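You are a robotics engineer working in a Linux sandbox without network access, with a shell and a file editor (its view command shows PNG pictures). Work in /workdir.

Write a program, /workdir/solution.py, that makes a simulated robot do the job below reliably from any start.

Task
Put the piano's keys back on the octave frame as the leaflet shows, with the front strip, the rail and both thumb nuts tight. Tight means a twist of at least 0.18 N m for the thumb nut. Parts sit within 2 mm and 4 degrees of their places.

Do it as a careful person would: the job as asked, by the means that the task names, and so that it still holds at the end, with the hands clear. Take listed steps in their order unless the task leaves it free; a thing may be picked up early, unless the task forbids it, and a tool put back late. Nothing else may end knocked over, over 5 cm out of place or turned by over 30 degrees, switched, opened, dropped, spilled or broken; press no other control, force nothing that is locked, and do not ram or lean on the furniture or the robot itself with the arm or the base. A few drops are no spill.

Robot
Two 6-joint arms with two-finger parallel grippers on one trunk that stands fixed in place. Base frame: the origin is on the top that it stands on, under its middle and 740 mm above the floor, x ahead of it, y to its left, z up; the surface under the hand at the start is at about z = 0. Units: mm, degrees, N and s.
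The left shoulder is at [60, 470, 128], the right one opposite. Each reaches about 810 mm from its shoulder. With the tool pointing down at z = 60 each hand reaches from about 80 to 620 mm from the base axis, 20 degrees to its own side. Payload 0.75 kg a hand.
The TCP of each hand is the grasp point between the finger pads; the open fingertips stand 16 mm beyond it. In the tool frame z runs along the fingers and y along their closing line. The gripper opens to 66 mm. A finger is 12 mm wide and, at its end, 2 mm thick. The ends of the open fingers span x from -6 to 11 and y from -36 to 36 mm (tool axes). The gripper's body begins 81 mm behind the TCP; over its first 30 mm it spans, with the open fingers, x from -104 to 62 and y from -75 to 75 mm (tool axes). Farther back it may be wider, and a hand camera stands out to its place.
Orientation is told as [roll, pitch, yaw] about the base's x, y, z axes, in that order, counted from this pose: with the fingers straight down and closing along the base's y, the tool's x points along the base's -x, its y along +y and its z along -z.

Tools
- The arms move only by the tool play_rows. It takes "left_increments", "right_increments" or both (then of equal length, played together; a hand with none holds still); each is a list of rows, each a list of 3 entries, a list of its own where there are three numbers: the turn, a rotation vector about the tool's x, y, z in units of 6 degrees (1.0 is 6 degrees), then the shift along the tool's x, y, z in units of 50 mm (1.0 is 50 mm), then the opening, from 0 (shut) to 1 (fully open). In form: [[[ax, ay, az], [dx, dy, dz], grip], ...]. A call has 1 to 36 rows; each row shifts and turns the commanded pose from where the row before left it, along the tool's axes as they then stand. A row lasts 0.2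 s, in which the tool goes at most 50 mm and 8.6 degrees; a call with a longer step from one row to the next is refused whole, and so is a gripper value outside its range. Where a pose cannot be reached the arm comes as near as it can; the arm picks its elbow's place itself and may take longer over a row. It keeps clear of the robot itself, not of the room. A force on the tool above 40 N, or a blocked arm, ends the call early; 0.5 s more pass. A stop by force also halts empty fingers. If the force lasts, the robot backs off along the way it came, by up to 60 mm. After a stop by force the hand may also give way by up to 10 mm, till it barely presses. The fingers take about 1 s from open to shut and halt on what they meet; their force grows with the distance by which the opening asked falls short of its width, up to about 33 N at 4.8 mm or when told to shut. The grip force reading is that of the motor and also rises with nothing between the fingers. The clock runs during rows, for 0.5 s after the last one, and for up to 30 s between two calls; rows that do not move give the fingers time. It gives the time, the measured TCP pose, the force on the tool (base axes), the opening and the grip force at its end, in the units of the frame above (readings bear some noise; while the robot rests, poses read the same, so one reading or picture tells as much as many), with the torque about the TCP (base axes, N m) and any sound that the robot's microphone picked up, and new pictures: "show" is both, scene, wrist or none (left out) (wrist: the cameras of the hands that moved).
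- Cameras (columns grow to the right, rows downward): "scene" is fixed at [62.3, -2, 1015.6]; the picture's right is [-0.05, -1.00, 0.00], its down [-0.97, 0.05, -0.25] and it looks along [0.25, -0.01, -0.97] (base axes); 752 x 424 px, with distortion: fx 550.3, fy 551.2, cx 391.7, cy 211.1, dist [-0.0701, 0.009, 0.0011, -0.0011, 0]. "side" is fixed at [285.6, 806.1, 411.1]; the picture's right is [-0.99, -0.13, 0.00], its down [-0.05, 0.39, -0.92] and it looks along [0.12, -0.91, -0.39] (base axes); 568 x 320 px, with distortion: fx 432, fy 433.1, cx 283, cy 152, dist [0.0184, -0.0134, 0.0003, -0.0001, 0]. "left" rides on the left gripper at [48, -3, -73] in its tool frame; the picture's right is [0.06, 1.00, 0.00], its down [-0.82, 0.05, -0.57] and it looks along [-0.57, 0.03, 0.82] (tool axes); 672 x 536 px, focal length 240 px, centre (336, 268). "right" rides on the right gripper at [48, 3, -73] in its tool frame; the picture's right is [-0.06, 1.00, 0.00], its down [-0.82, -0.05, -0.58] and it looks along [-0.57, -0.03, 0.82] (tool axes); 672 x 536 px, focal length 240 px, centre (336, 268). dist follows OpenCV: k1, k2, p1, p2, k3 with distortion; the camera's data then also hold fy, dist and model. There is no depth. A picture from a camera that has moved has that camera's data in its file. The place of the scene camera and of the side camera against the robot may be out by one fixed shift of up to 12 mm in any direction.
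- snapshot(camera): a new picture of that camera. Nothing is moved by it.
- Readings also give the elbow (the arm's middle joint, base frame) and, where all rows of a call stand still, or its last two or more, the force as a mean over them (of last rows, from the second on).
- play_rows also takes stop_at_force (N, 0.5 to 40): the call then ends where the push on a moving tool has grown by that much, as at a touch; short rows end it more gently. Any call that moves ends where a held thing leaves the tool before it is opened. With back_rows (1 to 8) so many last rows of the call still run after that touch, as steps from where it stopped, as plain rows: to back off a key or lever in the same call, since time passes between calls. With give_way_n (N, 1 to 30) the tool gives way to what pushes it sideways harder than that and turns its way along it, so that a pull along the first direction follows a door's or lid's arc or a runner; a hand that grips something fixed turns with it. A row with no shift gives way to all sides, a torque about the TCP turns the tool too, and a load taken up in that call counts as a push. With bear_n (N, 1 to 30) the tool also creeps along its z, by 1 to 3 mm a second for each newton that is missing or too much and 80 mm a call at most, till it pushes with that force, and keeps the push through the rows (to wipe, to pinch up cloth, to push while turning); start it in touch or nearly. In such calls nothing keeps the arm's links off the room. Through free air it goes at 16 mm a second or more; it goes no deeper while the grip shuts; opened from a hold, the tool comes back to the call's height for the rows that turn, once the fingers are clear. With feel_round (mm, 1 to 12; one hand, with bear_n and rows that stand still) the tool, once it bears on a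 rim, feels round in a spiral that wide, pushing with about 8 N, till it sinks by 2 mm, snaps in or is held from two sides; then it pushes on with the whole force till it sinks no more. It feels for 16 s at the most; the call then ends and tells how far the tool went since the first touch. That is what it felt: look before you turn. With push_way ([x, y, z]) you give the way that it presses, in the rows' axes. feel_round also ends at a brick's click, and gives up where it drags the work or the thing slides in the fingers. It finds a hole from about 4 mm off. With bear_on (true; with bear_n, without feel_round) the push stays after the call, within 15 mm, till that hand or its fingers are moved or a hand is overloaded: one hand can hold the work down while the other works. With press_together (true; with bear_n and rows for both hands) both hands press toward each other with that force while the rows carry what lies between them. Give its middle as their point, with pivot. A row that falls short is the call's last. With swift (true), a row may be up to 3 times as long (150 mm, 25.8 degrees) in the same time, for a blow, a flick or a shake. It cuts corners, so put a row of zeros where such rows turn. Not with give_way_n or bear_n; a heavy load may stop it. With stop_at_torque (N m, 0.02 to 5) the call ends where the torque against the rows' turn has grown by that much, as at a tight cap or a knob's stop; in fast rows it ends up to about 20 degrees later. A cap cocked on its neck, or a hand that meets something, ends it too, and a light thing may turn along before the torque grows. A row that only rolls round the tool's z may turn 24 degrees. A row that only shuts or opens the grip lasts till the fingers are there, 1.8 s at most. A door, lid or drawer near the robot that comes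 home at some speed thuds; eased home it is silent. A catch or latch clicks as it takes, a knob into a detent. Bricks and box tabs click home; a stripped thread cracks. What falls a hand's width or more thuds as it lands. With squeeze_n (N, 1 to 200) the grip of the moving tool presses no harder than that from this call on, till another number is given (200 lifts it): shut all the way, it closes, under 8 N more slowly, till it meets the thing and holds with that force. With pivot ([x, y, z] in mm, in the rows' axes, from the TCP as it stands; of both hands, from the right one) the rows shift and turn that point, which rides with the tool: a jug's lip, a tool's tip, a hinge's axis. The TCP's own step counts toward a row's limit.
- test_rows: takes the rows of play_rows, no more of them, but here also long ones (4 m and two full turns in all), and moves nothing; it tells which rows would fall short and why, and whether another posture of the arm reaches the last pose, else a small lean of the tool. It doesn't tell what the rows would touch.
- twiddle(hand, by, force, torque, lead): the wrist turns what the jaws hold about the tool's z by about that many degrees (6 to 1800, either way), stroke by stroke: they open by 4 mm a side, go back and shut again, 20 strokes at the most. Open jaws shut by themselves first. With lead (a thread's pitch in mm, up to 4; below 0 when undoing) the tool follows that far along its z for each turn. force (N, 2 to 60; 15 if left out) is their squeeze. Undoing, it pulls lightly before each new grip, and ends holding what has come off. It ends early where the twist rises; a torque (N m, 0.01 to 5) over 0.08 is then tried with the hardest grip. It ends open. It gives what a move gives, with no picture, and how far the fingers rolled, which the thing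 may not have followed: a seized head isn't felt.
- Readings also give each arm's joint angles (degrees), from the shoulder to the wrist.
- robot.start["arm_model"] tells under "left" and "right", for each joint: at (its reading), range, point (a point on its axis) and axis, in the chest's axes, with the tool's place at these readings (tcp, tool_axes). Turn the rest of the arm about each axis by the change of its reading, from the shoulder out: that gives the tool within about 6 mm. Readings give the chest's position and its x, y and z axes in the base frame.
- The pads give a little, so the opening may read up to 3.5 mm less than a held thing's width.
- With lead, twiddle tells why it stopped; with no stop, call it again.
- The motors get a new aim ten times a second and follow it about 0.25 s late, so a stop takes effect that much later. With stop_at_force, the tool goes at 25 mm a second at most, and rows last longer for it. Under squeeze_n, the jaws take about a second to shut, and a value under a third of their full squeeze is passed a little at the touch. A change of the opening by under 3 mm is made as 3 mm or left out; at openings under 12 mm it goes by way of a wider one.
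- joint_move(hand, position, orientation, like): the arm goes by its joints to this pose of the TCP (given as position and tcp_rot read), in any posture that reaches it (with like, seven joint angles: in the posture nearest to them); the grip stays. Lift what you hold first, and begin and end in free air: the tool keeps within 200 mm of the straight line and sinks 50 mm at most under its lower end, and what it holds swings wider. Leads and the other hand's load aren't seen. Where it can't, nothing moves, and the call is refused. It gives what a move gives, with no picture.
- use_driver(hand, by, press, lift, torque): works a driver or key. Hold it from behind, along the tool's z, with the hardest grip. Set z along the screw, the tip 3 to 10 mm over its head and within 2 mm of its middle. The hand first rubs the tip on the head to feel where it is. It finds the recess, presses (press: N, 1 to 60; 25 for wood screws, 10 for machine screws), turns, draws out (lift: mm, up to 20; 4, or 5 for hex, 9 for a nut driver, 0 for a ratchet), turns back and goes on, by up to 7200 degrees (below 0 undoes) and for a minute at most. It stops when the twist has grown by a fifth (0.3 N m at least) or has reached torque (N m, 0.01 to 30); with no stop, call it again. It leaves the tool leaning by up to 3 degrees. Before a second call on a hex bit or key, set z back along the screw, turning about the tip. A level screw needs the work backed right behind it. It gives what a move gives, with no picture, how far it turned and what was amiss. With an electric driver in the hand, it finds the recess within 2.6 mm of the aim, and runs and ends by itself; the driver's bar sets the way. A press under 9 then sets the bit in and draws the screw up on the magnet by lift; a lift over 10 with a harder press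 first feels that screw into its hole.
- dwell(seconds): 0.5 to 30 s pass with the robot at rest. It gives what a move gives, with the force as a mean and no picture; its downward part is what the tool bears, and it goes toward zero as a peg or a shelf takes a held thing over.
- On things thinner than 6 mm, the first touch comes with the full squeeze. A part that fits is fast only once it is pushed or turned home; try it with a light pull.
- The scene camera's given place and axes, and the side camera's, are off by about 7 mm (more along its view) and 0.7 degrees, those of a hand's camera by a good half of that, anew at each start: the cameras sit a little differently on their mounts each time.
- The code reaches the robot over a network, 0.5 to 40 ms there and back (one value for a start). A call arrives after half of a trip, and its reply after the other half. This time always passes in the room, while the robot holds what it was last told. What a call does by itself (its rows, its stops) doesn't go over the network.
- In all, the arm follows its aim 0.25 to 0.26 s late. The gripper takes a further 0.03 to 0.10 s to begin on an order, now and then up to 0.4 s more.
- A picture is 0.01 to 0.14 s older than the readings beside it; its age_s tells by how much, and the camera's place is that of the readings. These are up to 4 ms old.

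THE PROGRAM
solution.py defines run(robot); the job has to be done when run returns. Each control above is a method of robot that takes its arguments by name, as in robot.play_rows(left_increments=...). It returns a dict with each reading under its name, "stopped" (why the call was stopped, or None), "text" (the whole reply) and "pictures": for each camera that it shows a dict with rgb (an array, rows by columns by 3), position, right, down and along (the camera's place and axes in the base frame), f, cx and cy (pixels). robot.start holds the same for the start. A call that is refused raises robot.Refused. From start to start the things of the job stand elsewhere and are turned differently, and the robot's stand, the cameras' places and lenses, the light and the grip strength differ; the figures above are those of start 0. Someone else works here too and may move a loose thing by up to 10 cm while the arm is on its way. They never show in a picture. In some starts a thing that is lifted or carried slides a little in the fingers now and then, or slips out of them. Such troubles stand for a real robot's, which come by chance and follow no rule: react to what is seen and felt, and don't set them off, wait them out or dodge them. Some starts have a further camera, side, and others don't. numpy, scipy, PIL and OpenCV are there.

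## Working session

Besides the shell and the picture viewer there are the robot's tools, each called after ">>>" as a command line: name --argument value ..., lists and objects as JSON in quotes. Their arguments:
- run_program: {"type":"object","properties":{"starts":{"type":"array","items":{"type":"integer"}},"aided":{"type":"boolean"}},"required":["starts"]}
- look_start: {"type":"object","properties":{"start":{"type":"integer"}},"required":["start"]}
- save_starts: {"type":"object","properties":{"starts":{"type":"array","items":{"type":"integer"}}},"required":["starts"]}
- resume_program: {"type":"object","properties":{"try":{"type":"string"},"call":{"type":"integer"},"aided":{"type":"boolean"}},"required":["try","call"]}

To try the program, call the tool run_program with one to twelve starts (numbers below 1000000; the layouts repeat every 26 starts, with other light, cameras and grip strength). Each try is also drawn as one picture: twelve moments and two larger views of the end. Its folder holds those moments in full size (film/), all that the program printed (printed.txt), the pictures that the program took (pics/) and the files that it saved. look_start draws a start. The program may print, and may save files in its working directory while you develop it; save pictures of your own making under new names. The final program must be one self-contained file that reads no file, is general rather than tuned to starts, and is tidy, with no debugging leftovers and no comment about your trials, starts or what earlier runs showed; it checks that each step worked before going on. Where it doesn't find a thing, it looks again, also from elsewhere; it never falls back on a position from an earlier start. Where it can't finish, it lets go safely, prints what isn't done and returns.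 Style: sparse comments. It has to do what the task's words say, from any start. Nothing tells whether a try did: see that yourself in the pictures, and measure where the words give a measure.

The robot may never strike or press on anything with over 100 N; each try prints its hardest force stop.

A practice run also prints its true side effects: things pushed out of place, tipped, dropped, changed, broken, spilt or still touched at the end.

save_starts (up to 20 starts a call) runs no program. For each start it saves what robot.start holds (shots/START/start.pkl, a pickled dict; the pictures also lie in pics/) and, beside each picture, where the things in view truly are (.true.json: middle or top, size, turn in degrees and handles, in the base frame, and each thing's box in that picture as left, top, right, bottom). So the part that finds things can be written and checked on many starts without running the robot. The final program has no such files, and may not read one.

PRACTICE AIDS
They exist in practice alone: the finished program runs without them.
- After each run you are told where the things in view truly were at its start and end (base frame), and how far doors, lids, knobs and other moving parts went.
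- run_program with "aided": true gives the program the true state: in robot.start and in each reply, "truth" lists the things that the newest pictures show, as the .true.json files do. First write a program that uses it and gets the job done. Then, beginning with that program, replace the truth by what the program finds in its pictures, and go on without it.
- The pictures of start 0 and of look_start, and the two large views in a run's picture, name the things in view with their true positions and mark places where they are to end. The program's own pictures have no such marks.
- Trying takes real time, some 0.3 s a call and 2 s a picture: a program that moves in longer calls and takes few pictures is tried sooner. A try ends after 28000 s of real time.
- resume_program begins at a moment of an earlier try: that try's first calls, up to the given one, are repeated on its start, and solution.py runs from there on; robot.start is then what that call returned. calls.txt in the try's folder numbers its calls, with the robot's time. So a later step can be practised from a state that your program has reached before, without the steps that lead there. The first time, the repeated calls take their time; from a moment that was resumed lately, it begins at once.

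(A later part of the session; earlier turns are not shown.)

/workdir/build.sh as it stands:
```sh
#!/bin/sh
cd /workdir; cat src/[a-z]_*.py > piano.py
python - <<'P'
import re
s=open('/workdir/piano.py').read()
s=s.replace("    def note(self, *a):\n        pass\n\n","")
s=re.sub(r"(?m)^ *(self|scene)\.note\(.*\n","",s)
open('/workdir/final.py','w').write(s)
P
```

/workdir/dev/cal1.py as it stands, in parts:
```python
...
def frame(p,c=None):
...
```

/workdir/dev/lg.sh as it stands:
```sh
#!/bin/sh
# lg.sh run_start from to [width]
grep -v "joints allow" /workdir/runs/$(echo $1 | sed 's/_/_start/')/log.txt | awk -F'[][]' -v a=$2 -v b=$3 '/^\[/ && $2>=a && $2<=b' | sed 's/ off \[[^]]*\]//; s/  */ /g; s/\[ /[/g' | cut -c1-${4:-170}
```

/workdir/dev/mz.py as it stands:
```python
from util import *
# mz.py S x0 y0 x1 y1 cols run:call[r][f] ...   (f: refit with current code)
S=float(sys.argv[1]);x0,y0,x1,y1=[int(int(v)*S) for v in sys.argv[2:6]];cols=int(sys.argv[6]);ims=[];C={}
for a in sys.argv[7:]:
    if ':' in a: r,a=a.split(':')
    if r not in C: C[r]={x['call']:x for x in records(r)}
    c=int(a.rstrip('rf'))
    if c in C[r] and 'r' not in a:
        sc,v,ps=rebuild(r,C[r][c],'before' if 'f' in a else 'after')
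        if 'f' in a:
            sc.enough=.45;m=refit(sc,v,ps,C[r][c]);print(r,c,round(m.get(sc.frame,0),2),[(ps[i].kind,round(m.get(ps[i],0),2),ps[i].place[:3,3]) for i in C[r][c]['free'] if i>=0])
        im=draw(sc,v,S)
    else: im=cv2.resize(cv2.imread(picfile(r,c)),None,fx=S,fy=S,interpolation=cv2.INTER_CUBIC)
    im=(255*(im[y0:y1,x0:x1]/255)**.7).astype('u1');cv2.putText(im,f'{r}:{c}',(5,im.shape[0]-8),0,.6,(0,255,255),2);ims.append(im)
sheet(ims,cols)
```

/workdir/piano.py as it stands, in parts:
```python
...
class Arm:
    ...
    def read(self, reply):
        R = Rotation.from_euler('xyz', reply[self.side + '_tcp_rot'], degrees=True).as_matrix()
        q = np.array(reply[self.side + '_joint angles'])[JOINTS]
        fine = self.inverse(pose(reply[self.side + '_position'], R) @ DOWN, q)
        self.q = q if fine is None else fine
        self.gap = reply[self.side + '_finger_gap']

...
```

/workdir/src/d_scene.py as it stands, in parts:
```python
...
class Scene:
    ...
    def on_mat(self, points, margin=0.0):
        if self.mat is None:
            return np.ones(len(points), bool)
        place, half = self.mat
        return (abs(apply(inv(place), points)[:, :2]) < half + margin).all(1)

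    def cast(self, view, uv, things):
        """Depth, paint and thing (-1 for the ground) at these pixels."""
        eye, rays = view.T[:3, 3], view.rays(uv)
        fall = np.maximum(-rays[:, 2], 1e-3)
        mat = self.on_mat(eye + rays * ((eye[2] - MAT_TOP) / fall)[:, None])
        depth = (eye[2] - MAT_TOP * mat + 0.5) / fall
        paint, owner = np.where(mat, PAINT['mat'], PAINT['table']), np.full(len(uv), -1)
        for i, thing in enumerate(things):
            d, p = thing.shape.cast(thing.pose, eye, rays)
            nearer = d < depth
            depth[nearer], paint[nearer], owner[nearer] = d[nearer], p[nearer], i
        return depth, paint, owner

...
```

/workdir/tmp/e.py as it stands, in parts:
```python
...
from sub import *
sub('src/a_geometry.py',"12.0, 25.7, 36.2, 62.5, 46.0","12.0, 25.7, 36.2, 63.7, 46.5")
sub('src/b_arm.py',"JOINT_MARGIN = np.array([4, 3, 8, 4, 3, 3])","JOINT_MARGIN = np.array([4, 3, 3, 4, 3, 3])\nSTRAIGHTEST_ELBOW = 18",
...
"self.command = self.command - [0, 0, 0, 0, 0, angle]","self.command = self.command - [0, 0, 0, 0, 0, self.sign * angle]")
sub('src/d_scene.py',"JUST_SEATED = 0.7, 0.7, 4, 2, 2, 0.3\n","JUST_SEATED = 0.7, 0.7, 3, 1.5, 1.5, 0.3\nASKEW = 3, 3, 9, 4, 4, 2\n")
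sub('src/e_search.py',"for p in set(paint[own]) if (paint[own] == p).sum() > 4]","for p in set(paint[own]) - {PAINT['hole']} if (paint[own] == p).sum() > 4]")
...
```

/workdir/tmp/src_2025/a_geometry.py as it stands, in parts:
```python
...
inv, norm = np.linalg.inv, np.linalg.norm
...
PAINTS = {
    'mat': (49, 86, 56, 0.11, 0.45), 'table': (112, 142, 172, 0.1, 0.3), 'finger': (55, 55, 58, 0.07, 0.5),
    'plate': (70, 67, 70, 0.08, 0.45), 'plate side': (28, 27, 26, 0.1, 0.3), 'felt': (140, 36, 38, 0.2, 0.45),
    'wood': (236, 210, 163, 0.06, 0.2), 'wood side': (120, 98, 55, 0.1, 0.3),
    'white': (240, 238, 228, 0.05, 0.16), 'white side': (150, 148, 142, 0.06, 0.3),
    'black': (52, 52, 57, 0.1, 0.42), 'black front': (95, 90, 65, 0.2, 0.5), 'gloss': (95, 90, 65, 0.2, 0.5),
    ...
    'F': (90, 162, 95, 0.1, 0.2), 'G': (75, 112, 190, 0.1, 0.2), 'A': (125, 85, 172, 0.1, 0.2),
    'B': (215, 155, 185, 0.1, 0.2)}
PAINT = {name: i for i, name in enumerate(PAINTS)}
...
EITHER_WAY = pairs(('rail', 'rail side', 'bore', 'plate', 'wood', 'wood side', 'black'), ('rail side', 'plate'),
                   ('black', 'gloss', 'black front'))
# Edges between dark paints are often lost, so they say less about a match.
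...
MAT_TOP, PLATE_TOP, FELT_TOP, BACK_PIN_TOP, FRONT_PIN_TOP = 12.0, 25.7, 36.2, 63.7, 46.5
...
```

```bash
cd /workdir; for s in 0 1; do echo == $s; grep -v " fit \|joints allow\|survey" runs/031_start$s/log.txt | sed 's/  */ /g; s/\[ /[/g; s/\.00//g' | cut -c1-190; done
```

```text
== 0
[18] pick right black t=45
[29] DROP black -48 [323.5 -294.1 27.6]
[31] FALLEN black 1 -> black [324.1 -322.6 27.1] roll 83 pitch 6 yaw -0 18s
[31] m0.91 sh0.93 ex0.77 n727 black [324.1 -322.6 27.1] roll 83 pitch 6 yaw -0
[31] m0.90 sh0.87 ex0.62 n916 black [323.1 -320.3 39.9] roll 83 pitch -1 yaw 1
[31] m0.89 sh0.85 ex0.58 n964 black [322.4 -319.0 46.3] roll 85 pitch -0 yaw 1
[31] examine black t=67
[37] FALLEN black 3 -> black [324.1 -343.5 16.1] roll -95 pitch -0 yaw 1 31s
[37] m0.91 sh0.93 ex0.86 n3204 black [324.1 -343.5 16.1] roll -95 pitch -0 yaw 1
[37] m0.86 sh0.94 ex0.86 n3216 black [324.1 -343.4 16.4] roll -93 pitch -0 yaw 1
[37] m0.86 sh0.94 ex0.86 n3214 black [324.0 -343.4 16.4] roll -94 pitch -0 yaw 1
[40] FALLEN black 1 -> None 15s
[40] m0.32 sh0.64 ex-0.13 n1023 black [413.2 325.9 36.8] roll -5 pitch 1 yaw -180
[40] m0.26 sh0.62 ex-0.18 n1078 black [414.5 326.8 35.7] roll 3 pitch 1 yaw 1
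[43] FALLEN black 1 -> None 15s
[43] m0.90 sh0.42 ex0.24 n992 black [321.9 -308.9 21.0] roll -173 pitch 1 yaw 1
[43] m0.86 sh0.45 ex0.22 n1066 black [322.1 -308.9 21.0] roll 173 pitch -1 yaw -180
[43] m0.51 sh0.70 ex0.07 n537 black [432.9 -272.0 38.3] roll -14 pitch -1 yaw 91
[46] FALLEN black 1 -> None 20s
[46] m0.27 sh0.56 ex-0.24 n392 black [323.4 175.5 37.8] roll -12 pitch 0 yaw 1
[46] m0.21 sh0.31 ex-0.50 n273 black [325.4 131.5 37.1] roll 4 pitch 1 yaw -176
[46] m0.46 sh0.59 ex-0.25 n279 black [313.2 122.9 58.9] roll 7 pitch 2 yaw 2
[49] FALLEN black 1 -> None 21s
[49] m0.37 sh0.52 ex-0.19 n250 black [368.4 -183.2 37.5] roll -173 pitch 1 yaw 173
[49] m0.39 sh0.50 ex-0.20 n269 black [356.2 -178.8 47.9] roll -173 pitch 1 yaw 173
[49] m0.34 sh0.50 ex-0.21 n340 black [330.7 -169.9 71.8] roll -171 pitch 1 yaw 174
[49] pick right black t=190
[60] DROP black -48 [483.9 -275.9 27.6]
[62] FALLEN black 1 -> None 16s
[62] m0.71 sh0.82 ex0.08 n528 black [494.8 -276.6 30.8] roll -11 pitch -0 yaw 90
[62] m0.36 sh0.78 ex0 n619 black [485.0 -284.7 57.5] roll -13 pitch 1 yaw 90
[62] m0.34 sh0.76 ex0 n581 black [488.8 -271.8 46.8] roll -12 pitch -3 yaw 91
[65] FALLEN black 1 -> None 15s
[65] m0.33 sh0.65 ex-0.13 n1024 black [414.6 326.4 36.6] roll -4 pitch 1 yaw -180
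[65] m0.25 sh0.60 ex-0.20 n1123 black [415.9 326.4 37.0] roll 2 pitch 1 yaw 1
[65] m0.76 sh0.52 ex-0.40 n929 black [386.3 219.0 36.7] roll -172 pitch 1 yaw 1
[68] FALLEN black 1 -> None 16s
[68] m0.97 sh0.67 ex0.50 n971 black [316.4 -301.7 31.9] roll 179 pitch 2 yaw -1
[68] m0.96 sh0.67 ex0.40 n1132 black [316.5 -301.4 31.9] roll 179 pitch -3 yaw 179
[68] m0.85 sh0.59 ex0.25 n1283 black [358.8 -303.2 29.5] roll -178 pitch -5 yaw 177
[71] FALLEN black 1 -> None 16s
[71] m0.45 sh0.61 ex-0.18 n258 black [328.0 125.0 40.3] roll 3 pitch -0 yaw 2
[71] m0.17 sh0.32 ex-0.51 n242 black [324.8 125.3 37.7] roll -8 pitch -1 yaw -179
[71] m0.17 sh0.40 ex-0.43 n307 black [320.3 166.0 47.5] roll -11 pitch 1 yaw -180
[74] FALLEN black 1 -> None 15s
[74] m0.32 sh0.50 ex-0.15 n244 black [363.0 -183.4 38.3] roll -171 pitch 1 yaw 174
[74] m0.34 sh0.48 ex-0.17 n260 black [363.2 -179.7 47.9] roll -175 pitch 1 yaw 172
[74] m0.49 sh0.51 ex-0.16 n300 black [320.8 -172.4 60.2] roll -167 pitch 1 yaw 174
[74] pick right black t=324
[85] DROP black 75 [324.5 -379.5 27.6]
[87] FALLEN black 1 -> black [323.2 -325.0 22.5] roll 74 pitch 0 yaw 1 21s
[87] m0.91 sh0.90 ex0.53 n942 black [323.2 -325.0 22.5] roll 74 pitch 0 yaw 1
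[87] m0.84 sh0.85 ex0.45 n1027 black [317.2 -328.1 33.3] roll 69 pitch -1 yaw 1
[87] m0.79 sh0.88 ex0.49 n983 black [321.6 -328.0 33.8] roll 67 pitch 4 yaw 2
[87] examine black t=364
[93] FALLEN black 3 -> black [324.1 -323.6 17.5] roll 90 pitch 0 yaw 1 34s
[93] m0.87 sh0.89 ex0.58 n3136 black [324.1 -323.6 17.5] roll 90 pitch 0 yaw 1
[93] m0.67 sh0.89 ex0.56 n3251 black [324.4 -324.4 23.5] roll 80 pitch 4 yaw 1
[93] m0.66 sh0.86 ex0.54 n3237 black [324.2 -323.8 23.1] roll 89 pitch 5 yaw 1
[96] FALLEN black 1 -> None 15s
[96] m0.33 sh0.65 ex-0.13 n992 black [414.8 326.0 36.8] roll -5 pitch 1 yaw 180
[96] m0.23 sh0.60 ex-0.20 n1086 black [415.9 326.5 36.9] roll 2 pitch 1 yaw 1
[96] m0.79 sh0.54 ex-0.38 n728 black [350.4 171.2 39.1] roll 178 pitch -0 yaw -179
[99] FALLEN black 1 -> None 16s
[99] m0.81 sh0.66 ex0.14 n1526 black [311.0 -324.0 49.0] roll 174 pitch 2 yaw -178
[99] m0.80 sh0.90 ex0.18 n1178 black [317.9 -312.1 38.4] roll 46 pitch -1 yaw 4
[99] m0.92 sh0.63 ex0.10 n1247 black [309.6 -324.1 49.6] roll -178 pitch -2 yaw 2
[102] FALLEN black 1 -> None 16s
[102] m0.15 sh0.31 ex-0.48 n241 black [323.5 124.9 37.9] roll -7 pitch -1 yaw -179
[102] m0.46 sh0.62 ex-0.17 n243 black [325.5 125.1 41.0] roll 6 pitch -2 yaw 2
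[102] m0.44 sh0.58 ex-0.20 n274 black [320.6 123.3 48.4] roll 2 pitch -1 yaw 3
[105] FALLEN black 1 -> None 15s
[105] m0.25 sh0.43 ex-0.20 n237 black [367.7 -180.6 38.0] roll -169 pitch 2 yaw 176
[105] m0.34 sh0.45 ex-0.20 n296 black [352.1 -175.1 59.9] roll -176 pitch 0 yaw 172
[105] m0.45 sh0.47 ex-0.17 n266 black [365.2 -179.9 48.4] roll -175 pitch 1 yaw 173
== 1
[18] pick right black t=45
[29] DROP black 48 [300.2 -292.0 27.6]
[31] LOCATED black [298.6 -275.5 27.6] roll 0 pitch 0 yaw -3 truth {'centre': [305.0, -273.0, 28.0], 'size': [12.0, 148.0, 32.0], 'yaw': -92.0, 'tilt': 0}
[31] pick left B t=68
[43] DROP B -75 [332.6 231.1 22.0]
[45] FALLEN B 1 -> B [371.3 195.6 39.6] roll 168 pitch -2 yaw -41 25s
[45] m0.96 sh0.71 ex0.53 n865 B [371.3 195.6 39.6] roll 168 pitch -2 yaw -41
[45] m1 sh0.70 ex0.51 n861 B [371.9 196.4 33.9] roll 165 pitch -4 yaw -41
[45] m0.91 sh0.70 ex0.52 n876 B [368.5 195.3 51.8] roll 172 pitch -5 yaw -42
[45] examine B t=94
[51] FALLEN B 3 -> B [372.2 195.8 38.0] roll 166 pitch -8 yaw -42 17s
[51] m0.94 sh0.68 ex0.51 n3553 B [372.2 195.8 38.0] roll 166 pitch -8 yaw -42
[51] m0.94 sh0.68 ex0.50 n3561 B [372.1 195.7 38.2] roll 166 pitch -8 yaw -42
[51] m0.94 sh0.68 ex0.50 n3561 B [372.1 195.7 38.1] roll 166 pitch -8 yaw -42
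[51] LOCATED B [372.2 195.8 38.0] roll 166 pitch -8 yaw -42 truth {'centre': [375.0, 198.0, 37.0], 'size': [23.0, 200.0, 20.0], 'yaw': 47.0, 'tilt': 167}
[51] turn_upright B t=118
[51] pick left B t=118
[60] TROUBLE in turn_upright the held part is not as expected
[60] FAILED B the held part is not as expected
[60] put_down left B t=150
[61] !! stopped in row 25 (left hand): the held thing left the tool; the commanded pose is now the measured one ['stopped in row 25 (left hand): the held thing left the tool; the commanded p
[61] TROUBLE in put_down the left arm stopped: stopped in row 25 (left hand): the held thing left the tool; the commanded pose is now the measured one
[61] FAILED B the left arm stopped: stopped in row 25 (left hand): the held thing left the tool; the commanded pose is now the measured one
[64] FALLEN B 1 -> None 13s
[64] m0.88 sh0.59 ex0.42 n1218 B [184.1 -12.1 41.4] roll -91 pitch -1 yaw 176
[64] m0.87 sh0.58 ex0.40 n1234 B [184.6 -12.3 42.8] roll -90 pitch -2 yaw 176
[64] m0.85 sh0.60 ex0.39 n1285 B [183.9 -11.6 44.7] roll 87 pitch -3 yaw -4
[66] FALLEN B 1 -> None 15s
[69] FALLEN B 1 -> None 17s
[72] FALLEN B 1 -> None 13s
[72] m0.90 sh0.57 ex0.40 n1302 B [178.5 -4.9 56.0] roll 81 pitch -1 yaw -8
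[72] m0.83 sh0.60 ex0.43 n1242 B [168.8 -5.0 47.3] roll -78 pitch 2 yaw 171
[72] m0.84 sh0.57 ex0.41 n1258 B [161.6 -7.1 33.5] roll -85 pitch 2 yaw 171
[75] FALLEN B 1 -> B [186.5 -12.2 40.8] roll 90 pitch -2 yaw -2 14s
[75] m0.71 sh0.77 ex0.61 n1467 B [186.5 -12.2 40.8] roll 90 pitch -2 yaw -2
[75] m0.85 sh0.67 ex0.52 n1443 B [186.7 -11.1 36.2] roll -122 pitch 1 yaw 179
[75] m0.75 sh0.77 ex0.63 n1309 B [185.7 -9.6 31.1] roll 89 pitch -3 yaw -1
[75] examine B t=239
[81] FALLEN B 3 -> B [176.6 -11.0 35.9] roll 90 pitch -14 yaw -5 17s
[81] m0.90 sh0.75 ex0.64 n4761 B [176.6 -11.0 35.9] roll 90 pitch -14 yaw -5
[81] m0.69 sh0.70 ex0.58 n4780 B [178.7 -10.4 32.6] roll -101 pitch 10 yaw 175
[81] m0.65 sh0.70 ex0.59 n4746 B [177.6 -9.5 31.9] roll -101 pitch 12 yaw 175
[81] pick left C t=264
[93] DROP C -48 [337.3 280.1 22.0]
[106] pick right black t=334
[117] DROP black -48 [461.3 -286.1 27.6]
[119] LOCATED black [475.8 -288.8 27.6] roll -0 pitch -0 yaw 85 truth {'centre': [485.0, -285.0, 28.0], 'size': [12.0, 148.0, 32.0], 'yaw': -5.0, 'tilt': 0}
[119] pick right black t=360
[130] DROP black -48 [417.3 -284.0 27.6]
[132] FALLEN black 1 -> black [453.1 -287.4 19.1] roll 93 pitch 0 yaw 86 19s
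[132] m0.97 sh0.85 ex0.77 n789 black [453.1 -287.4 19.1] roll 93 pitch 0 yaw 86
[132] m0.98 sh0.85 ex0.78 n780 black [453.6 -287.5 18.1] roll 93 pitch -0 yaw 86
[132] m0.98 sh0.83 ex0.76 n786 black [453.5 -287.7 18.1] roll 95 pitch -2 yaw 87
[132] examine black t=388
[138] FALLEN black 3 -> black [453.5 -286.8 18.4] roll 92 pitch -0 yaw 87 30s
[138] m0.94 sh0.86 ex0.79 n3181 black [453.5 -286.8 18.4] roll 92 pitch -0 yaw 87
[138] m0.94 sh0.87 ex0.79 n3151 black [453.7 -287.1 18.1] roll 92 pitch -0 yaw 86
[138] m0.94 sh0.87 ex0.79 n3131 black [453.8 -287.1 18.0] roll 91 pitch -0 yaw 86
[138] LOCATED black [453.5 -286.8 18.4] roll 92 pitch -0 yaw 87 truth {'centre': [463.0, -283.0, 18.0], 'size': [12.0, 148.0, 32.0], 'yaw': 179.0, 'tilt': 90}
[138] turn_upright black t=414
[138] pick right black t=414
[147] !! stopped in row 5 (right hand): the force on the tool passed its limit at 41 N (the readings are from after the stop); the commanded pose is now the measured one ['stopped in row 5 (
[147] TROUBLE in pick the right arm stopped: stopped in row 5 (right hand): the force on the tool passed its limit at 41 N (the readings are from after the stop); the commanded pose is now t
[147] FAILED black the right arm stopped: stopped in row 5 (right hand): the force on the tool passed its limit at 41 N (the readings are from after the stop); the commanded pose is now the 
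[147] LOCATED black [453.7 -286.3 18.5] roll 92 pitch -0 yaw 87 truth {'centre': [462.0, -283.0, 18.0], 'size': [12.0, 148.0, 32.0], 'yaw': 178.0, 'tilt': 90}
[147] turn_upright black t=447
[147] pick right black t=447
[156] take_over left black t=461
[159] black offered 0.94 [-7.1 3.5 -88.5] | fr 0.93 black 0.94 hand [-48.9 -3.5 110.7] [3.1 1.3 0.3] fz -2.4
[161] black offered 0.84 [1.0 -1.9 -43.1] | fr 0.92 black 0.84 hand [-57.0 1.9 65.3] [-2.3 -0.2 0.5] fz -3.1
[163] black offered 0.88 [0.0 1.4 -21.2] | fr 0.93 black 0.88 hand [-56.0 -1.4 43.4] [0.9 0.3 -0.5] fz 3.3
[165] black offered 0.87 [0.9 -0.5 1.2] | fr 0.93 black 0.87 hand [-56.9 0.5 21.0] [0.5 0.1 -0.3] fz -2.4
[171] put_down left black t=496
[181] RESULT black [152.1 122.6 15.6] roll -0 pitch 0 yaw 86 {'centre': [154.0, 123.0, 16.0], 'size': [12.0, 148.0, 32.0], 'yaw': -3.0, 'tilt': 0}
[181] LOCATED black [479.9 -288.5 27.6] roll -0 pitch -0 yaw 87 truth {'centre': [514.0, -288.0, 6.0], 'size': [12.0, 148.0, 32.0], 'yaw': 178.0, 'tilt': 90}
[181] pick right black t=523
[191] put_down right black t=539
```

```bash
cd /workdir; for s in 3 9; do echo == $s; grep -v " fit \|joints allow\|survey\|^\[[0-9]*\]       m0\|pick \|put_down\|examine" runs/031_start$s/log.txt | sed 's/  */ /g; s/\[ /[/g; s/\.00//g; s/.size.: [^]]*\],//; s/| fr.*//' | cut -c1-170; done; python dev/mz.py 0.6 0 0 672 536 4 031_1:60r 031_1:146r 031_1:159r 031_1:165r 031_3:39r 031_3:50r 031_3:55r 031_3:66r 2>&1 | tail -3
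```

```text
== 3
[30] DROP G 75 [325.0 391.9 21.9]
[32] FALLEN G 1 -> G [325.8 442.9 11.7] roll -180 pitch 1 yaw 7 16s
[32] m1 sh0.78 ex0.70 n897 G [325.8 442.9 11.7] roll -180 pitch 1 yaw 7
[38] FALLEN G 3 -> G [326.2 442.8 9.8] roll 180 pitch 0 yaw 7 29s
[38] LOCATED G [326.2 442.8 9.8] roll 180 pitch 0 yaw 7 truth {'centre': [337.0, 441.0, 10.0],  'yaw': 96.0, 'tilt': 180}
[38] turn_upright G t=93
[47] take_over right G t=125
[49] G offered 0.24 [-0.9 -2.8 -89.2] 
[51] G offered 0.36 [-1.7 0.2 -44.8] 
[63] RESULT G [154.2 7.4 9.9] roll -180 pitch 0 yaw 89 {'centre': [159.0, 10.0, 10.0],  'yaw': 179.0, 'tilt': 180}
[63] LOCATED G [154.2 7.4 9.9] roll -180 pitch 0 yaw 89 truth {'centre': [159.0, 10.0, 10.0],  'yaw': 179.0, 'tilt': 180}
[63] turn_upright G t=164
[67] FAILED G it is not where it was
[69] FALLEN G 1 -> G [91.1 7.4 12.0] roll -180 pitch 1 yaw 94 16s
[69] m1 sh0.75 ex0.68 n1263 G [91.1 7.4 12.0] roll -180 pitch 1 yaw 94
[75] FALLEN G 3 -> G [91.1 7.3 11.0] roll 180 pitch 0 yaw 94 21s
[75] LOCATED G [91.1 7.3 11.0] roll 180 pitch 0 yaw 94 truth {'centre': [95.0, 10.0, 10.0],  'yaw': -176.0, 'tilt': 180}
[75] turn_upright G t=204
[85] take_over right G t=245
[87] G offered 0.21 [9.5 3.1 -86.0] 
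[89] G offered 0.19 [2.9 1.6 -42.4] 
[102] RESULT G [155.9 5.8 9.9] roll 180 pitch 0 yaw 90 {'centre': [161.0, 8.0, 10.0],  'yaw': 179.0, 'tilt': 180}
[102] LOCATED G [155.9 5.8 9.9] roll 180 pitch 0 yaw 90 truth {'centre': [161.0, 8.0, 10.0],  'yaw': 179.0, 'tilt': 180}
[102] turn_upright G t=287
[112] take_over right G t=308
[114] G offered 0.2 [9.9 -2.2 -84.5] 
[116] G offered 0.35 [-0.1 1.9 -42.4] 
[128] RESULT G [152.6 8.8 9.9] roll 180 pitch 0 yaw 89 {'centre': [159.0, 6.0, 10.0],  'yaw': 179.0, 'tilt': 180}
[141] DROP black -75 [440.6 -215.5 27.6]
[144] FALLEN black 1 -> black [453.8 -215.1 20.3] roll 91 pitch 2 yaw 80 21s
[150] FALLEN black 3 -> black [454.7 -214.9 19.3] roll 91 pitch -1 yaw 81 30s
[150] LOCATED black [454.7 -214.9 19.3] roll 91 pitch -1 yaw 81 truth {'centre': [461.0, -221.0, 18.0],  'yaw': 174.0, 'tilt': 90}
[150] turn_upright black t=417
[159] take_over left black t=453
[162] black offered 0.88 [-10.0 -8.1 -91.8] 
[164] black offered 0.78 [-5.8 -1.1 -36.2] 
[166] black offered 0.81 [-1.5 0.7 -18.2] 
[168] black offered 0.74 [-0.3 -2.0 -1.3] 
[183] RESULT black [108.2 -24.4 15.6] roll -0 pitch -0 yaw -90 {'centre': [114.0, -28.0, 16.0],  'yaw': 180.0, 'tilt': 0}
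[183] LOCATED black [482.0 -217.2 27.6] roll -0 pitch 0 yaw 90 truth {'centre': [487.0, -222.0, 28.0],  'yaw': -1.0, 'tilt': 0}
== 9
[30] DROP G -48 [332.5 345.2 21.9]
[32] LOCATED G [327.6 331.6 21.9] roll -0 pitch 0 yaw -6 truth {'centre': [330.0, 332.0, 22.0],  'yaw': -96.0, 'tilt': 0}
[43] DROP A -48 [322.6 146.0 22.0]
[45] FALLEN A 1 -> A [320.0 126.2 28.1] roll 87 pitch 5 yaw -4 26s
[51] FALLEN A 3 -> A [319.7 126.0 22.0] roll 90 pitch 1 yaw -4 17s
[51] LOCATED A [319.7 126.0 22.0] roll 90 pitch 1 yaw -4 truth {'centre': [323.0, 126.0, 22.0],  'yaw': 177.0, 'tilt': 90}
[51] turn_upright A t=120
[60] take_over right A t=149
[62] A offered 0.95 [-0.6 4.9 -84.8] 
[64] A offered 0.9 [-0.7 -0.1 -44.7] 
[66] A offered 0.83 [-0.2 1.1 -20.9] 
[68] A offered 0.87 [-0.8 -2.0 -1.2] 
[82] RESULT A [144.2 14.4 9.9] roll 0 pitch -0 yaw 87 {'centre': [146.0, 16.0, 10.0],  'yaw': -3.0, 'tilt': 0}
[82] LOCATED A [144.2 14.4 9.9] roll 0 pitch -0 yaw 87 truth {'centre': [146.0, 16.0, 10.0],  'yaw': -3.0, 'tilt': 0}
[110] DROP B 48 [326.8 246.5 22.0]
[112] FALLEN B 1 -> B [329.0 259.2 18.6] roll -94 pitch 3 yaw -3 13s
[118] FALLEN B 3 -> B [330.5 259.9 19.2] roll -91 pitch 4 yaw -3 17s
[118] LOCATED B [330.5 259.9 19.2] roll -91 pitch 4 yaw -3 truth {'centre': [333.0, 259.0, 20.0],  'yaw': -4.0, 'tilt': 90}
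[118] turn_upright B t=264
[128] take_over right B t=300
[131] B offered 0.9 [-6.7 0.1 -86.1] 
[133] B offered 0.92 [-0.8 2.5 -47.2] 
[135] B offered 0.92 [-2.0 -1.8 -20.0] 
[137] B offered 0.82 [-0.4 -0.7 -1.3] 
[152] RESULT B [144.3 11.7 9.9] roll -0 pitch -0 yaw 87 {'centre': [145.0, 14.0, 10.0],  'yaw': -3.0, 'tilt': 0}
[152] LOCATED B [144.3 11.7 9.9] roll -0 pitch -0 yaw 87 truth {'centre': [145.0, 14.0, 10.0],  'yaw': -3.0, 'tilt': 0}
[179] DROP black 48 [307.7 -277.0 27.7]
[181] LOCATED black [302.6 -258.0 27.6] roll -0 pitch -0 yaw -2 truth {'centre': [304.0, -257.0, 28.0],  'yaw': -92.0, 'tilt': 0}
[192] DROP black -48 [425.2 -270.5 27.6]
[194] FALLEN black 1 -> black [456.1 -270.4 19.4] roll 90 pitch 1 yaw 87 25s
[200] FALLEN black 3 -> black [456.9 -270.6 18.5] roll 91 pitch 0 yaw 88 19s
[200] LOCATED black [456.9 -270.6 18.5] roll 91 pitch 0 yaw 88 truth {'centre': [460.0, -269.0, 18.0],  'yaw': -180.0, 'tilt': 90}
[200] turn_upright black t=463
[209] take_over left black t=500
[212] black offered 0.79 [-6.3 -4.4 -87.1] 
[214] black offered 0.88 [-3.8 -1.3 -39.2] 
[216] black offered 0.82 [-0.1 -0.1 -22.0] 
[218] black offered 0.89 [-1.0 -0.1 -0.7] 
[234] RESULT black [144.8 22.3 15.6] roll 0 pitch 0 yaw 88 {'centre': [147.0, 23.0, 16.0],  'yaw': -2.0, 'tilt': 0}
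[234] LOCATED black [490.2 -271.8 27.6] roll 0 pitch -0 yaw 87 truth {'centre': [500.0, -271.0, 14.0],  'yaw': 177.0, 'tilt': 130}
             ~~~~~~~~~~^^^^^^^^^^^^^^^^^^^^^^^^^^^^^^^^^^^^^^^^^^^^^^^^^^^^^^^^^^^^^^^^^^^^^^^
cv2.error: OpenCV(4.12.0) /io/opencv/modules/imgproc/src/resize.cpp:4208: error: (-215:Assertion failed) !ssize.empty() in function 'resize'
```

```bash
cd /workdir; cat dev/mz.py; grep -n snapshot runs/031_start1/calls.txt | awk '{printf "%s ", $1}' | cut -c1-700; dev/lg.sh 031_1 52 60; dev/lg.sh 031_1 139 147; dev/lg.sh 031_3 45 67
```

```text
from util import *
# mz.py S x0 y0 x1 y1 cols run:call[r][f] ...   (f: refit with current code)
S=float(sys.argv[1]);x0,y0,x1,y1=[int(int(v)*S) for v in sys.argv[2:6]];cols=int(sys.argv[6]);ims=[];C={}
for a in sys.argv[7:]:
    if ':' in a: r,a=a.split(':')
    if r not in C: C[r]={x['call']:x for x in records(r)}
    c=int(a.rstrip('rf'))
    if c in C[r] and 'r' not in a:
        sc,v,ps=rebuild(r,C[r][c],'before' if 'f' in a else 'after')
        if 'f' in a:
            sc.enough=.45;m=refit(sc,v,ps,C[r][c]);print(r,c,round(m.get(sc.frame,0),2),[(ps[i].kind,round(m.get(ps[i],0),2),ps[i].place[:3,3]) for i in C[r][c]['free'] if i>=0])
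        im=draw(sc,v,S)
    else: im=cv2.resize(cv2.imread(picfile(r,c)),None,fx=S,fy=S,interpolation=cv2.INTER_CUBIC)
    im=(255*(im[y0:y1,x0:x1]/255)**.7).astype('u1');cv2.putText(im,f'{r}:{c}',(5,im.shape[0]-8),0,.6,(0,255,255),2);ims.append(im)
sheet(ims,cols)
3:3 5:5 7:7 9:9 12:12 14:14 16:16 18:18 20:20 22:22 24:24 31:31 34:34 36:36 38:38 45:45 47:47 49:49 51:51 53:53 55:55 57:57 60:60 64:64 66:66 69:69 72:72 75:75 77:77 79:79 81:81 84:84 86:86 88:88 95:95 97:97 100:100 103:103 106:106 108:108 110:110 112:112 119:119 121:121 123:123 125:125 132:132 134:134 136:136 138:138 140:140 142:142 144:144 146:146 149:149 151:151 153:153 156:156 159:159 161:161 163:163 165:165 174:174 176:176 181:181 184:184 186:186 188:188 190:190 193:193 195:195 
[53] fit l fr 0.71 B 0.98 [352.8 216.2 108.2] F [297.2 -30.5] -4.0 0.4s
[55] fit l fr 0.00 B 0.95 [352.1 219.6 78.4] F [297.2 -30.4] -4.0 0.4s
[57] fit l fr 0.00 B 0.89 [351.0 220.3 52.6] F [297.2 -30.4] -4.0 0.3s
[60] fit l fr 0.95 B 0.36 hand [-120.2 0.0 8.0] [-179.9 -0.0 0.1] [268.3 8.5 195.8] F [297.4 -30.0] -4.0 0.5s
[60] fit l fr 0.95 B 0.35 hand [-120.2 0.0 8.0] [-179.9 -0.0 0.1] [268.2 8.5 195.8] F [297.4 -30.0] -4.0 0.5s
[60] TROUBLE in turn_upright the held part is not as expected
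[60] FAILED B the held part is not as expected
[60] put_down left B t=150
[140] fit r fr 0.84 black 0.88 [451.5 -324.6 89.8] F [297.2 -31.2] -4.0 0.4s
[142] fit r fr 0.74 black 0.87 [455.2 -325.9 59.1] F [297.2 -31.2] -4.0 0.3s
[144] fit r fr 0.64 black 0.81 [470.9 -326.2 51.9] F [297.3 -31.2] -4.0 0.6s
[146] fit r fr 0.45 black 0.81 [471.9 -326.5 49.8] F [297.3 -31.2] -4.0 0.3s
[147] !! stopped in row 5 (right hand): the force on the tool passed its limit at 41 N (the readings are from after the stop); the commanded pose is now the measured one 
[147] TROUBLE in pick the right arm stopped: stopped in row 5 (right hand): the force on the tool passed its limit at 41 N (the readings are from after the stop); the com
[147] FAILED black the right arm stopped: stopped in row 5 (right hand): the force on the tool passed its limit at 41 N (the readings are from after the stop); the comman
[147] LOCATED black [453.7 -286.3 18.5] roll 92 pitch -0 yaw 87 truth {'centre': [462.0, -283.0, 18.0], 'size': [12.0, 148.0, 32.0], 'yaw': 178.0, 'tilt': 90}
[147] turn_upright black t=447
[147] pick right black t=447
[47] fit l fr 0.90 G 0.99 hand [-118.9 0.1 5.0] [-180.0 0.1 2.1] [262.3 4.2 197.1] F [306.8 26.0] -0.2 0.7s
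[47] take_over right G t=125
[49] fit r fr 0.93 G 0.24 hand [-70.1 2.8 97.0] [0.4 -0.4 0.2] [303.1 -120.8 200.6] F [305.8 25.8] -0.3 0.5s
[49] G offered 0.24 [-0.9 -2.8 -89.2] | fr 0.93 G 0.24 hand [-70.1 2.8 97.0] [0.4 -0.4 0.2] fz -1.8
[51] fit r fr 0.92 G 0.36 hand [-69.3 -0.2 52.6] [0.1 -0.0 0.4] [305.7 -76.9 199.5] F [305.9 25.8] -0.3 0.4s
[51] G offered 0.36 [-1.7 0.2 -44.8] | fr 0.92 G 0.36 hand [-69.3 -0.2 52.6] [0.1 -0.0 0.4] fz 0.6
[54] put_down left G t=142
[56] fit l fr 0.82 G 1.00 hand [-118.6 0.1 5.3] [-180.0 0.1 2.4] [148.0 -17.2 63.7] F [305.6 25.7] -0.3 0.2s
[58] fit l fr 0.82 G 1.00 hand [-118.7 0.1 5.4] [180.0 -0.1 -2.5] [152.0 -19.8 37.5] F [305.6 25.8] -0.3 0.2s
[61] survey left (195, 80, 240, 0) t=158
[63] fit l fr 0.92 [196.0 80.0 239.8] F [305.5 26.0] -0.3 0.5s
[63] RESULT G [154.2 7.4 9.9] roll -180 pitch 0 yaw 89 {'centre': [159.0, 10.0, 10.0], 'size': [22.0, 200.0, 20.0], 'yaw': 179.0, 'tilt': 180}
[63] LOCATED G [154.2 7.4 9.9] roll -180 pitch 0 yaw 89 truth {'centre': [159.0, 10.0, 10.0], 'size': [22.0, 200.0, 20.0], 'yaw': 179.0, 'tilt': 180}
[63] turn_upright G t=164
[63] pick left G t=164
[65] fit l fr 0.83 G 1.00 [151.4 -19.3 84.8] F [305.5 25.6] -0.3 0.3s
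[67] fit l fr 0.00 G 0.00 [157.9 -20.2 54.2] F [305.5 25.6] -0.3 0.3s
[67] fit l fr 0.00 G 0.00 [157.9 -20.2 54.2] F [305.5 25.6] -0.3 0.1s
[67] TROUBLE in pick it is not where it was
[67] FAILED G it is not where it was
[67] survey left (180, np.float64(-20.153452590461768), 240, np.float64(0.0)) t=173
```

```bash
cd /workdir; python dev/mz.py 0.7 0 0 672 536 3 031_1:60 031_1:146 031_1:165 031_3:49 031_3:51 031_3:67r
```

```text
(no output)
```

View /workdir/tmp/a.jpg

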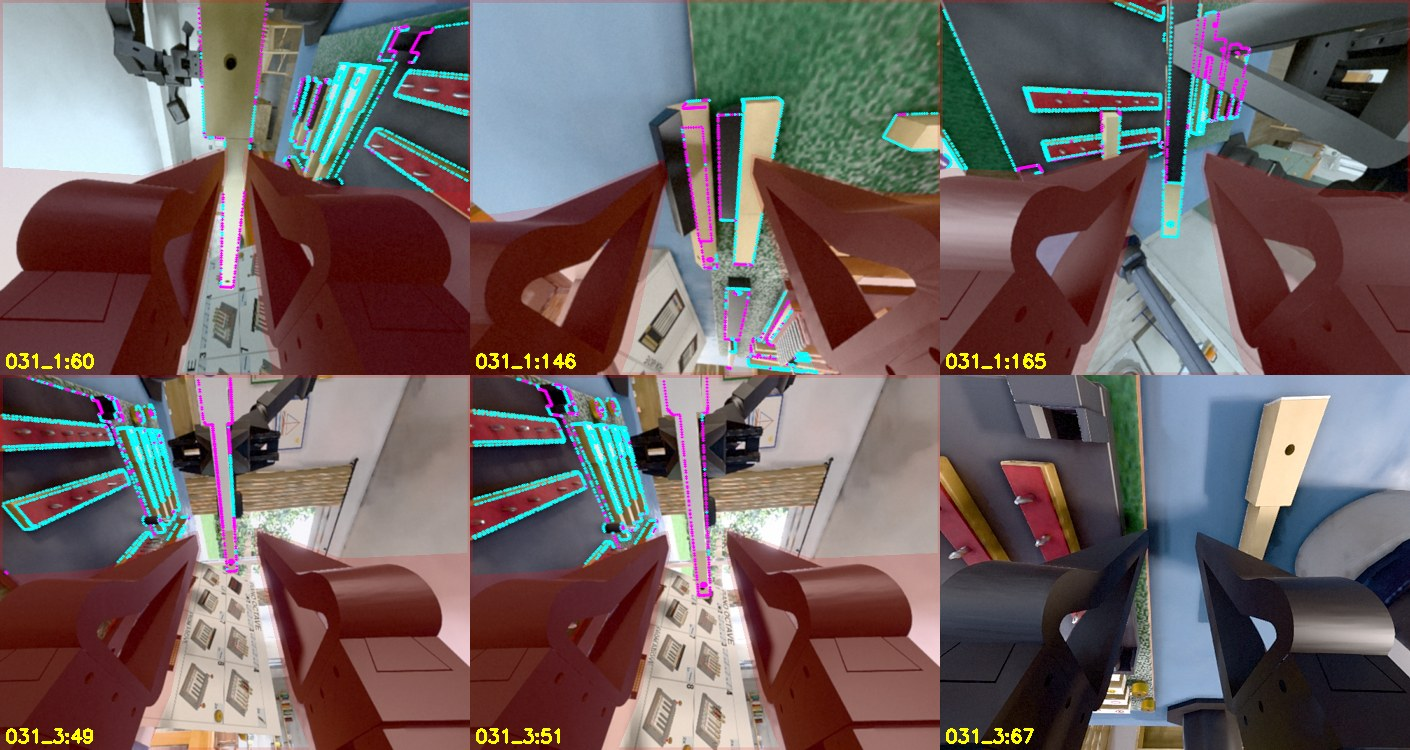

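```bash
cd /workdir; python - <<'P'
def sub(f,a,b,n=1):
    s=open(f).read();assert s.count(a)>=1,(f,a);open(f,'w').write(s.replace(a,b,n))
f='src/a_geometry.py'
sub(f,"""    'B': (215, 155, 185, 0.1, 0.2)}""","""    'B': (215, 155, 185, 0.1, 0.2), 'room': (128, 128, 128, 0.3, 1)}""")
sub(f,"""('black', 'gloss', 'black front'))""","""('black', 'gloss', 'black front'), ('room', *PAINTS))""")
f='src/d_scene.py'
sub(f,"""        mat = self.on_mat(eye + rays * ((eye[2] - MAT_TOP) / fall)[:, None])
""","""        ground = eye + rays * ((eye[2] - MAT_TOP) / fall)[:, None]
        mat, beyond = self.on_mat(ground), norm(ground - self.frame.centre, axis=1) > 600
""")
sub(f,"""        paint, owner = np.where(mat, PAINT['mat'], PAINT['table']), np.full(len(uv), -1)
""","""        paint, owner = np.select([mat, beyond], [PAINT['mat'], PAINT['room']], PAINT['table']), np.full(len(uv), -1)
""")
P
./build.sh; python dev/mz.py 0.9 150 0 520 400 4 031_1:60f 031_3:49f 031_3:51f 031_3:87f 031_3:89f 031_3:114f 031_3:116f 031_3:168f
```

```text
031_1 60 0.95 [('B', np.float64(0.66), array([-114.29,    0.46,   -4.03]))]
031_3 49 0.93 [('G', np.float64(0.97), array([-67.86,  -4.97, 109.70]))]
031_3 51 0.92 [('G', np.float64(0.92), array([-66.88,  -1.96,  65.65]))]
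031_3 87 0.92 [('G', np.float64(0.99), array([-77.91,   4.94, 110.80]))]
031_3 89 0.92 [('G', np.float64(0.99), array([-68.44,   1.35,  69.67]))]
031_3 114 0.41 [('G', np.float64(0.94), array([-81.12,  -3.17, 109.08]))]
031_3 116 0.74 [('G', np.float64(0.9), array([-67.35,   0.24,  68.34]))]
031_3 168 0.93 [('black', np.float64(0.74), array([-50.76,  -1.89,  39.43]))]
```

View /workdir/tmp/a.jpg

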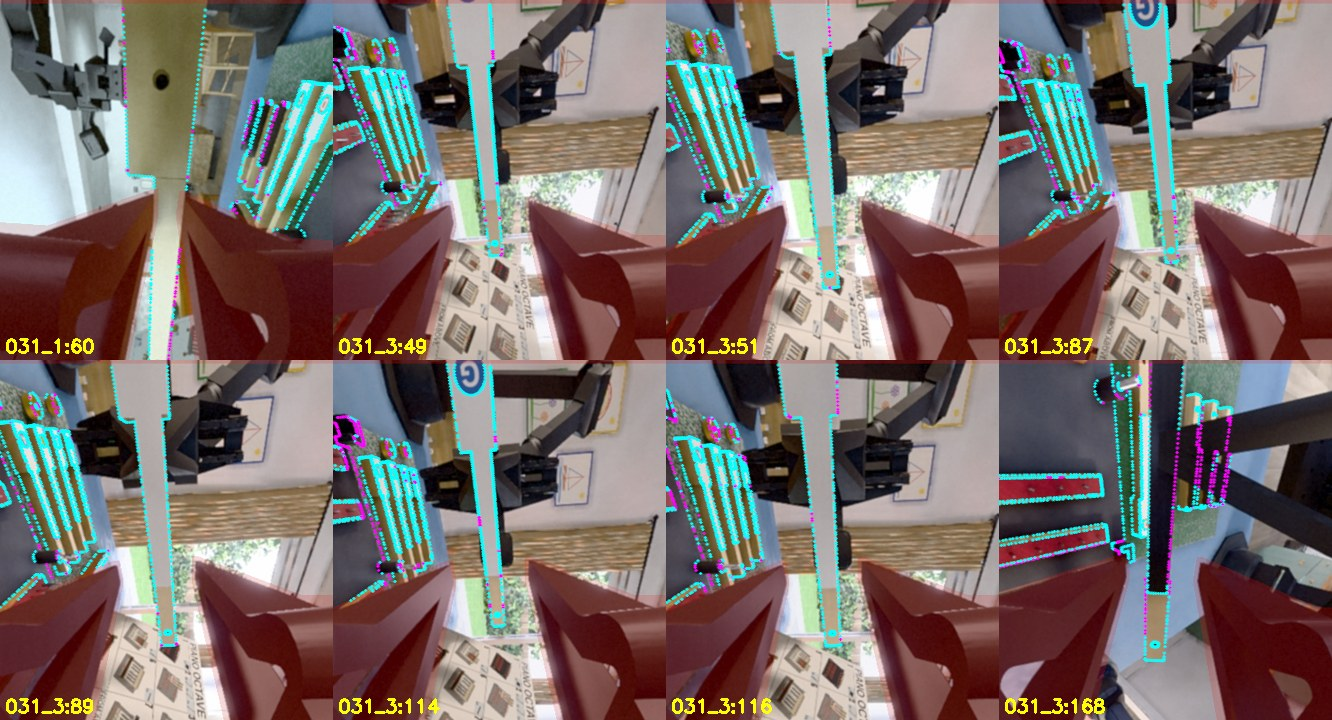

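```bash
cd /workdir; python - <<'P'
import glob,re,collections
C=collections.Counter();N=collections.Counter();per=collections.Counter()
for f in sorted(glob.glob('runs/02[3-9]_*/log.txt')):
    kind=None;run=f.split('/')[1]
    for l in open(f):
        m=re.match(r'\[\d+\] pick \w+ (\w+)',l)
        if m: kind=m[1] if len(m[1])>1 else 'white';N[kind]+=1
        if '!!' in l and 'left the tool' in l: C[kind]+=1;per[run]+=1
print(N,C,per)
P
grep -h "DROP nut" runs/030_*/log.txt | cut -c1-150
```

```text
Counter({'white': 209, 'black': 146, 'nut': 51, 'rail': 44, 'strip': 27}) Counter({None: 3, 'black': 3, 'rail': 3, 'white': 3, 'strip': 2, 'nut': 2}) Counter({'023_start55': 3, '027_start207': 3, '025_start121': 2, '028_start315': 2, '028_start322': 2, '028_start303': 1, '028_start313': 1, '028_start318': 1, '028_start326': 1})
[73] DROP nut 4 [190.1 262.9  21.0] found [('nut', array([191.0, 260.5,  21.0]))] side left
[117] DROP nut 3 [190.2 261.2  21.0] found [('nut', array([192.1, 258.3,  21.0]))] side left
[201] DROP nut 6 [190.6 198.1  21.0] found [('nut', array([199.1, 190.6,  21.0]))] side left
[194] DROP nut 4 [211.1 274.6  21.0] found [('nut', array([210.8, 273.5,  21.0]))] side left
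[172] DROP nut 5 [206.7 333.7  21.0] found [] side left
[29] DROP nut 3 [191.7 266.2  21.0] found [('nut', array([192.2, 265.9,  21.0]))] side left
[115] DROP nut 4 [197.7 329.3  21.0] found [('nut', array([199.0, 328.7,  21.0]))] side left
[199] DROP nut 5 [192.1 262.5  21.0] found [('nut', array([195.7, 260.2,  21.0]))] side left
[211] DROP nut 3 [195.1 259.7  21.0] found [('nut', array([194.0, 260.9,  21.0]))] side left
[49] DROP nut 4 [190.5 199.2  21.0] found [('nut', array([191.4, 199.1,  21.0]))] side left
[155] DROP nut 4 [190.7 198.7  21.0] found [('nut', array([191.6, 199.8,  21.0]))] side left
[219] DROP nut 5 [188.6 263.8  21.0] found [('nut', array([178.7, 233.7,  21.0]))] side left
[47] DROP nut 5 [205.3 228.9  21.0] found [('nut', array([207.1, 224.8,  21.0]))] side left
[91] DROP nut 3 [207.4 224.3  21.0] found [('nut', array([207.7, 223.6,  21.0]))] side left
[194] DROP nut 3 [207.2 223.4  21.0] found [('nut', array([207.4, 222.9,  21.0]))] side left
[204] DROP nut 5 [207.4 222.4  21.0] found [('nut', array([210.4, 203.4,  21.0]))] side left
[73] DROP nut 4 [200.9 261.3  21.0] found [] side left
[144] DROP nut 3 [189.6 338.2  21.0] found [('nut', array([192.0, 337.7,  21.0]))] side left
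[210] DROP nut 6 [191.0 337.6  21.0] found [('nut', array([200.5, 326.4,  21.0]))] side left
[220] DROP nut 4 [199.9 327.4  21.0] found [('nut', array([200.7, 327.1,  21.0]))] side left
[31] DROP nut 3 [204.7 220.6  21.0] found [('nut', array([203.6, 219.2,  21.0]))] side left
[144] DROP nut 3 [205.1 288.6  21.0] found [('nut', array([205.8, 288.0,  21.0]))] side left
[206] DROP nut 3 [199.9 220.3  21.0] found [('nut', array([200.4, 219.8,  21.0]))] side left
[216] DROP nut 3 [204.9 286.9  21.0] found [('nut', array([206.7, 284.2,  21.0]))] side left
```

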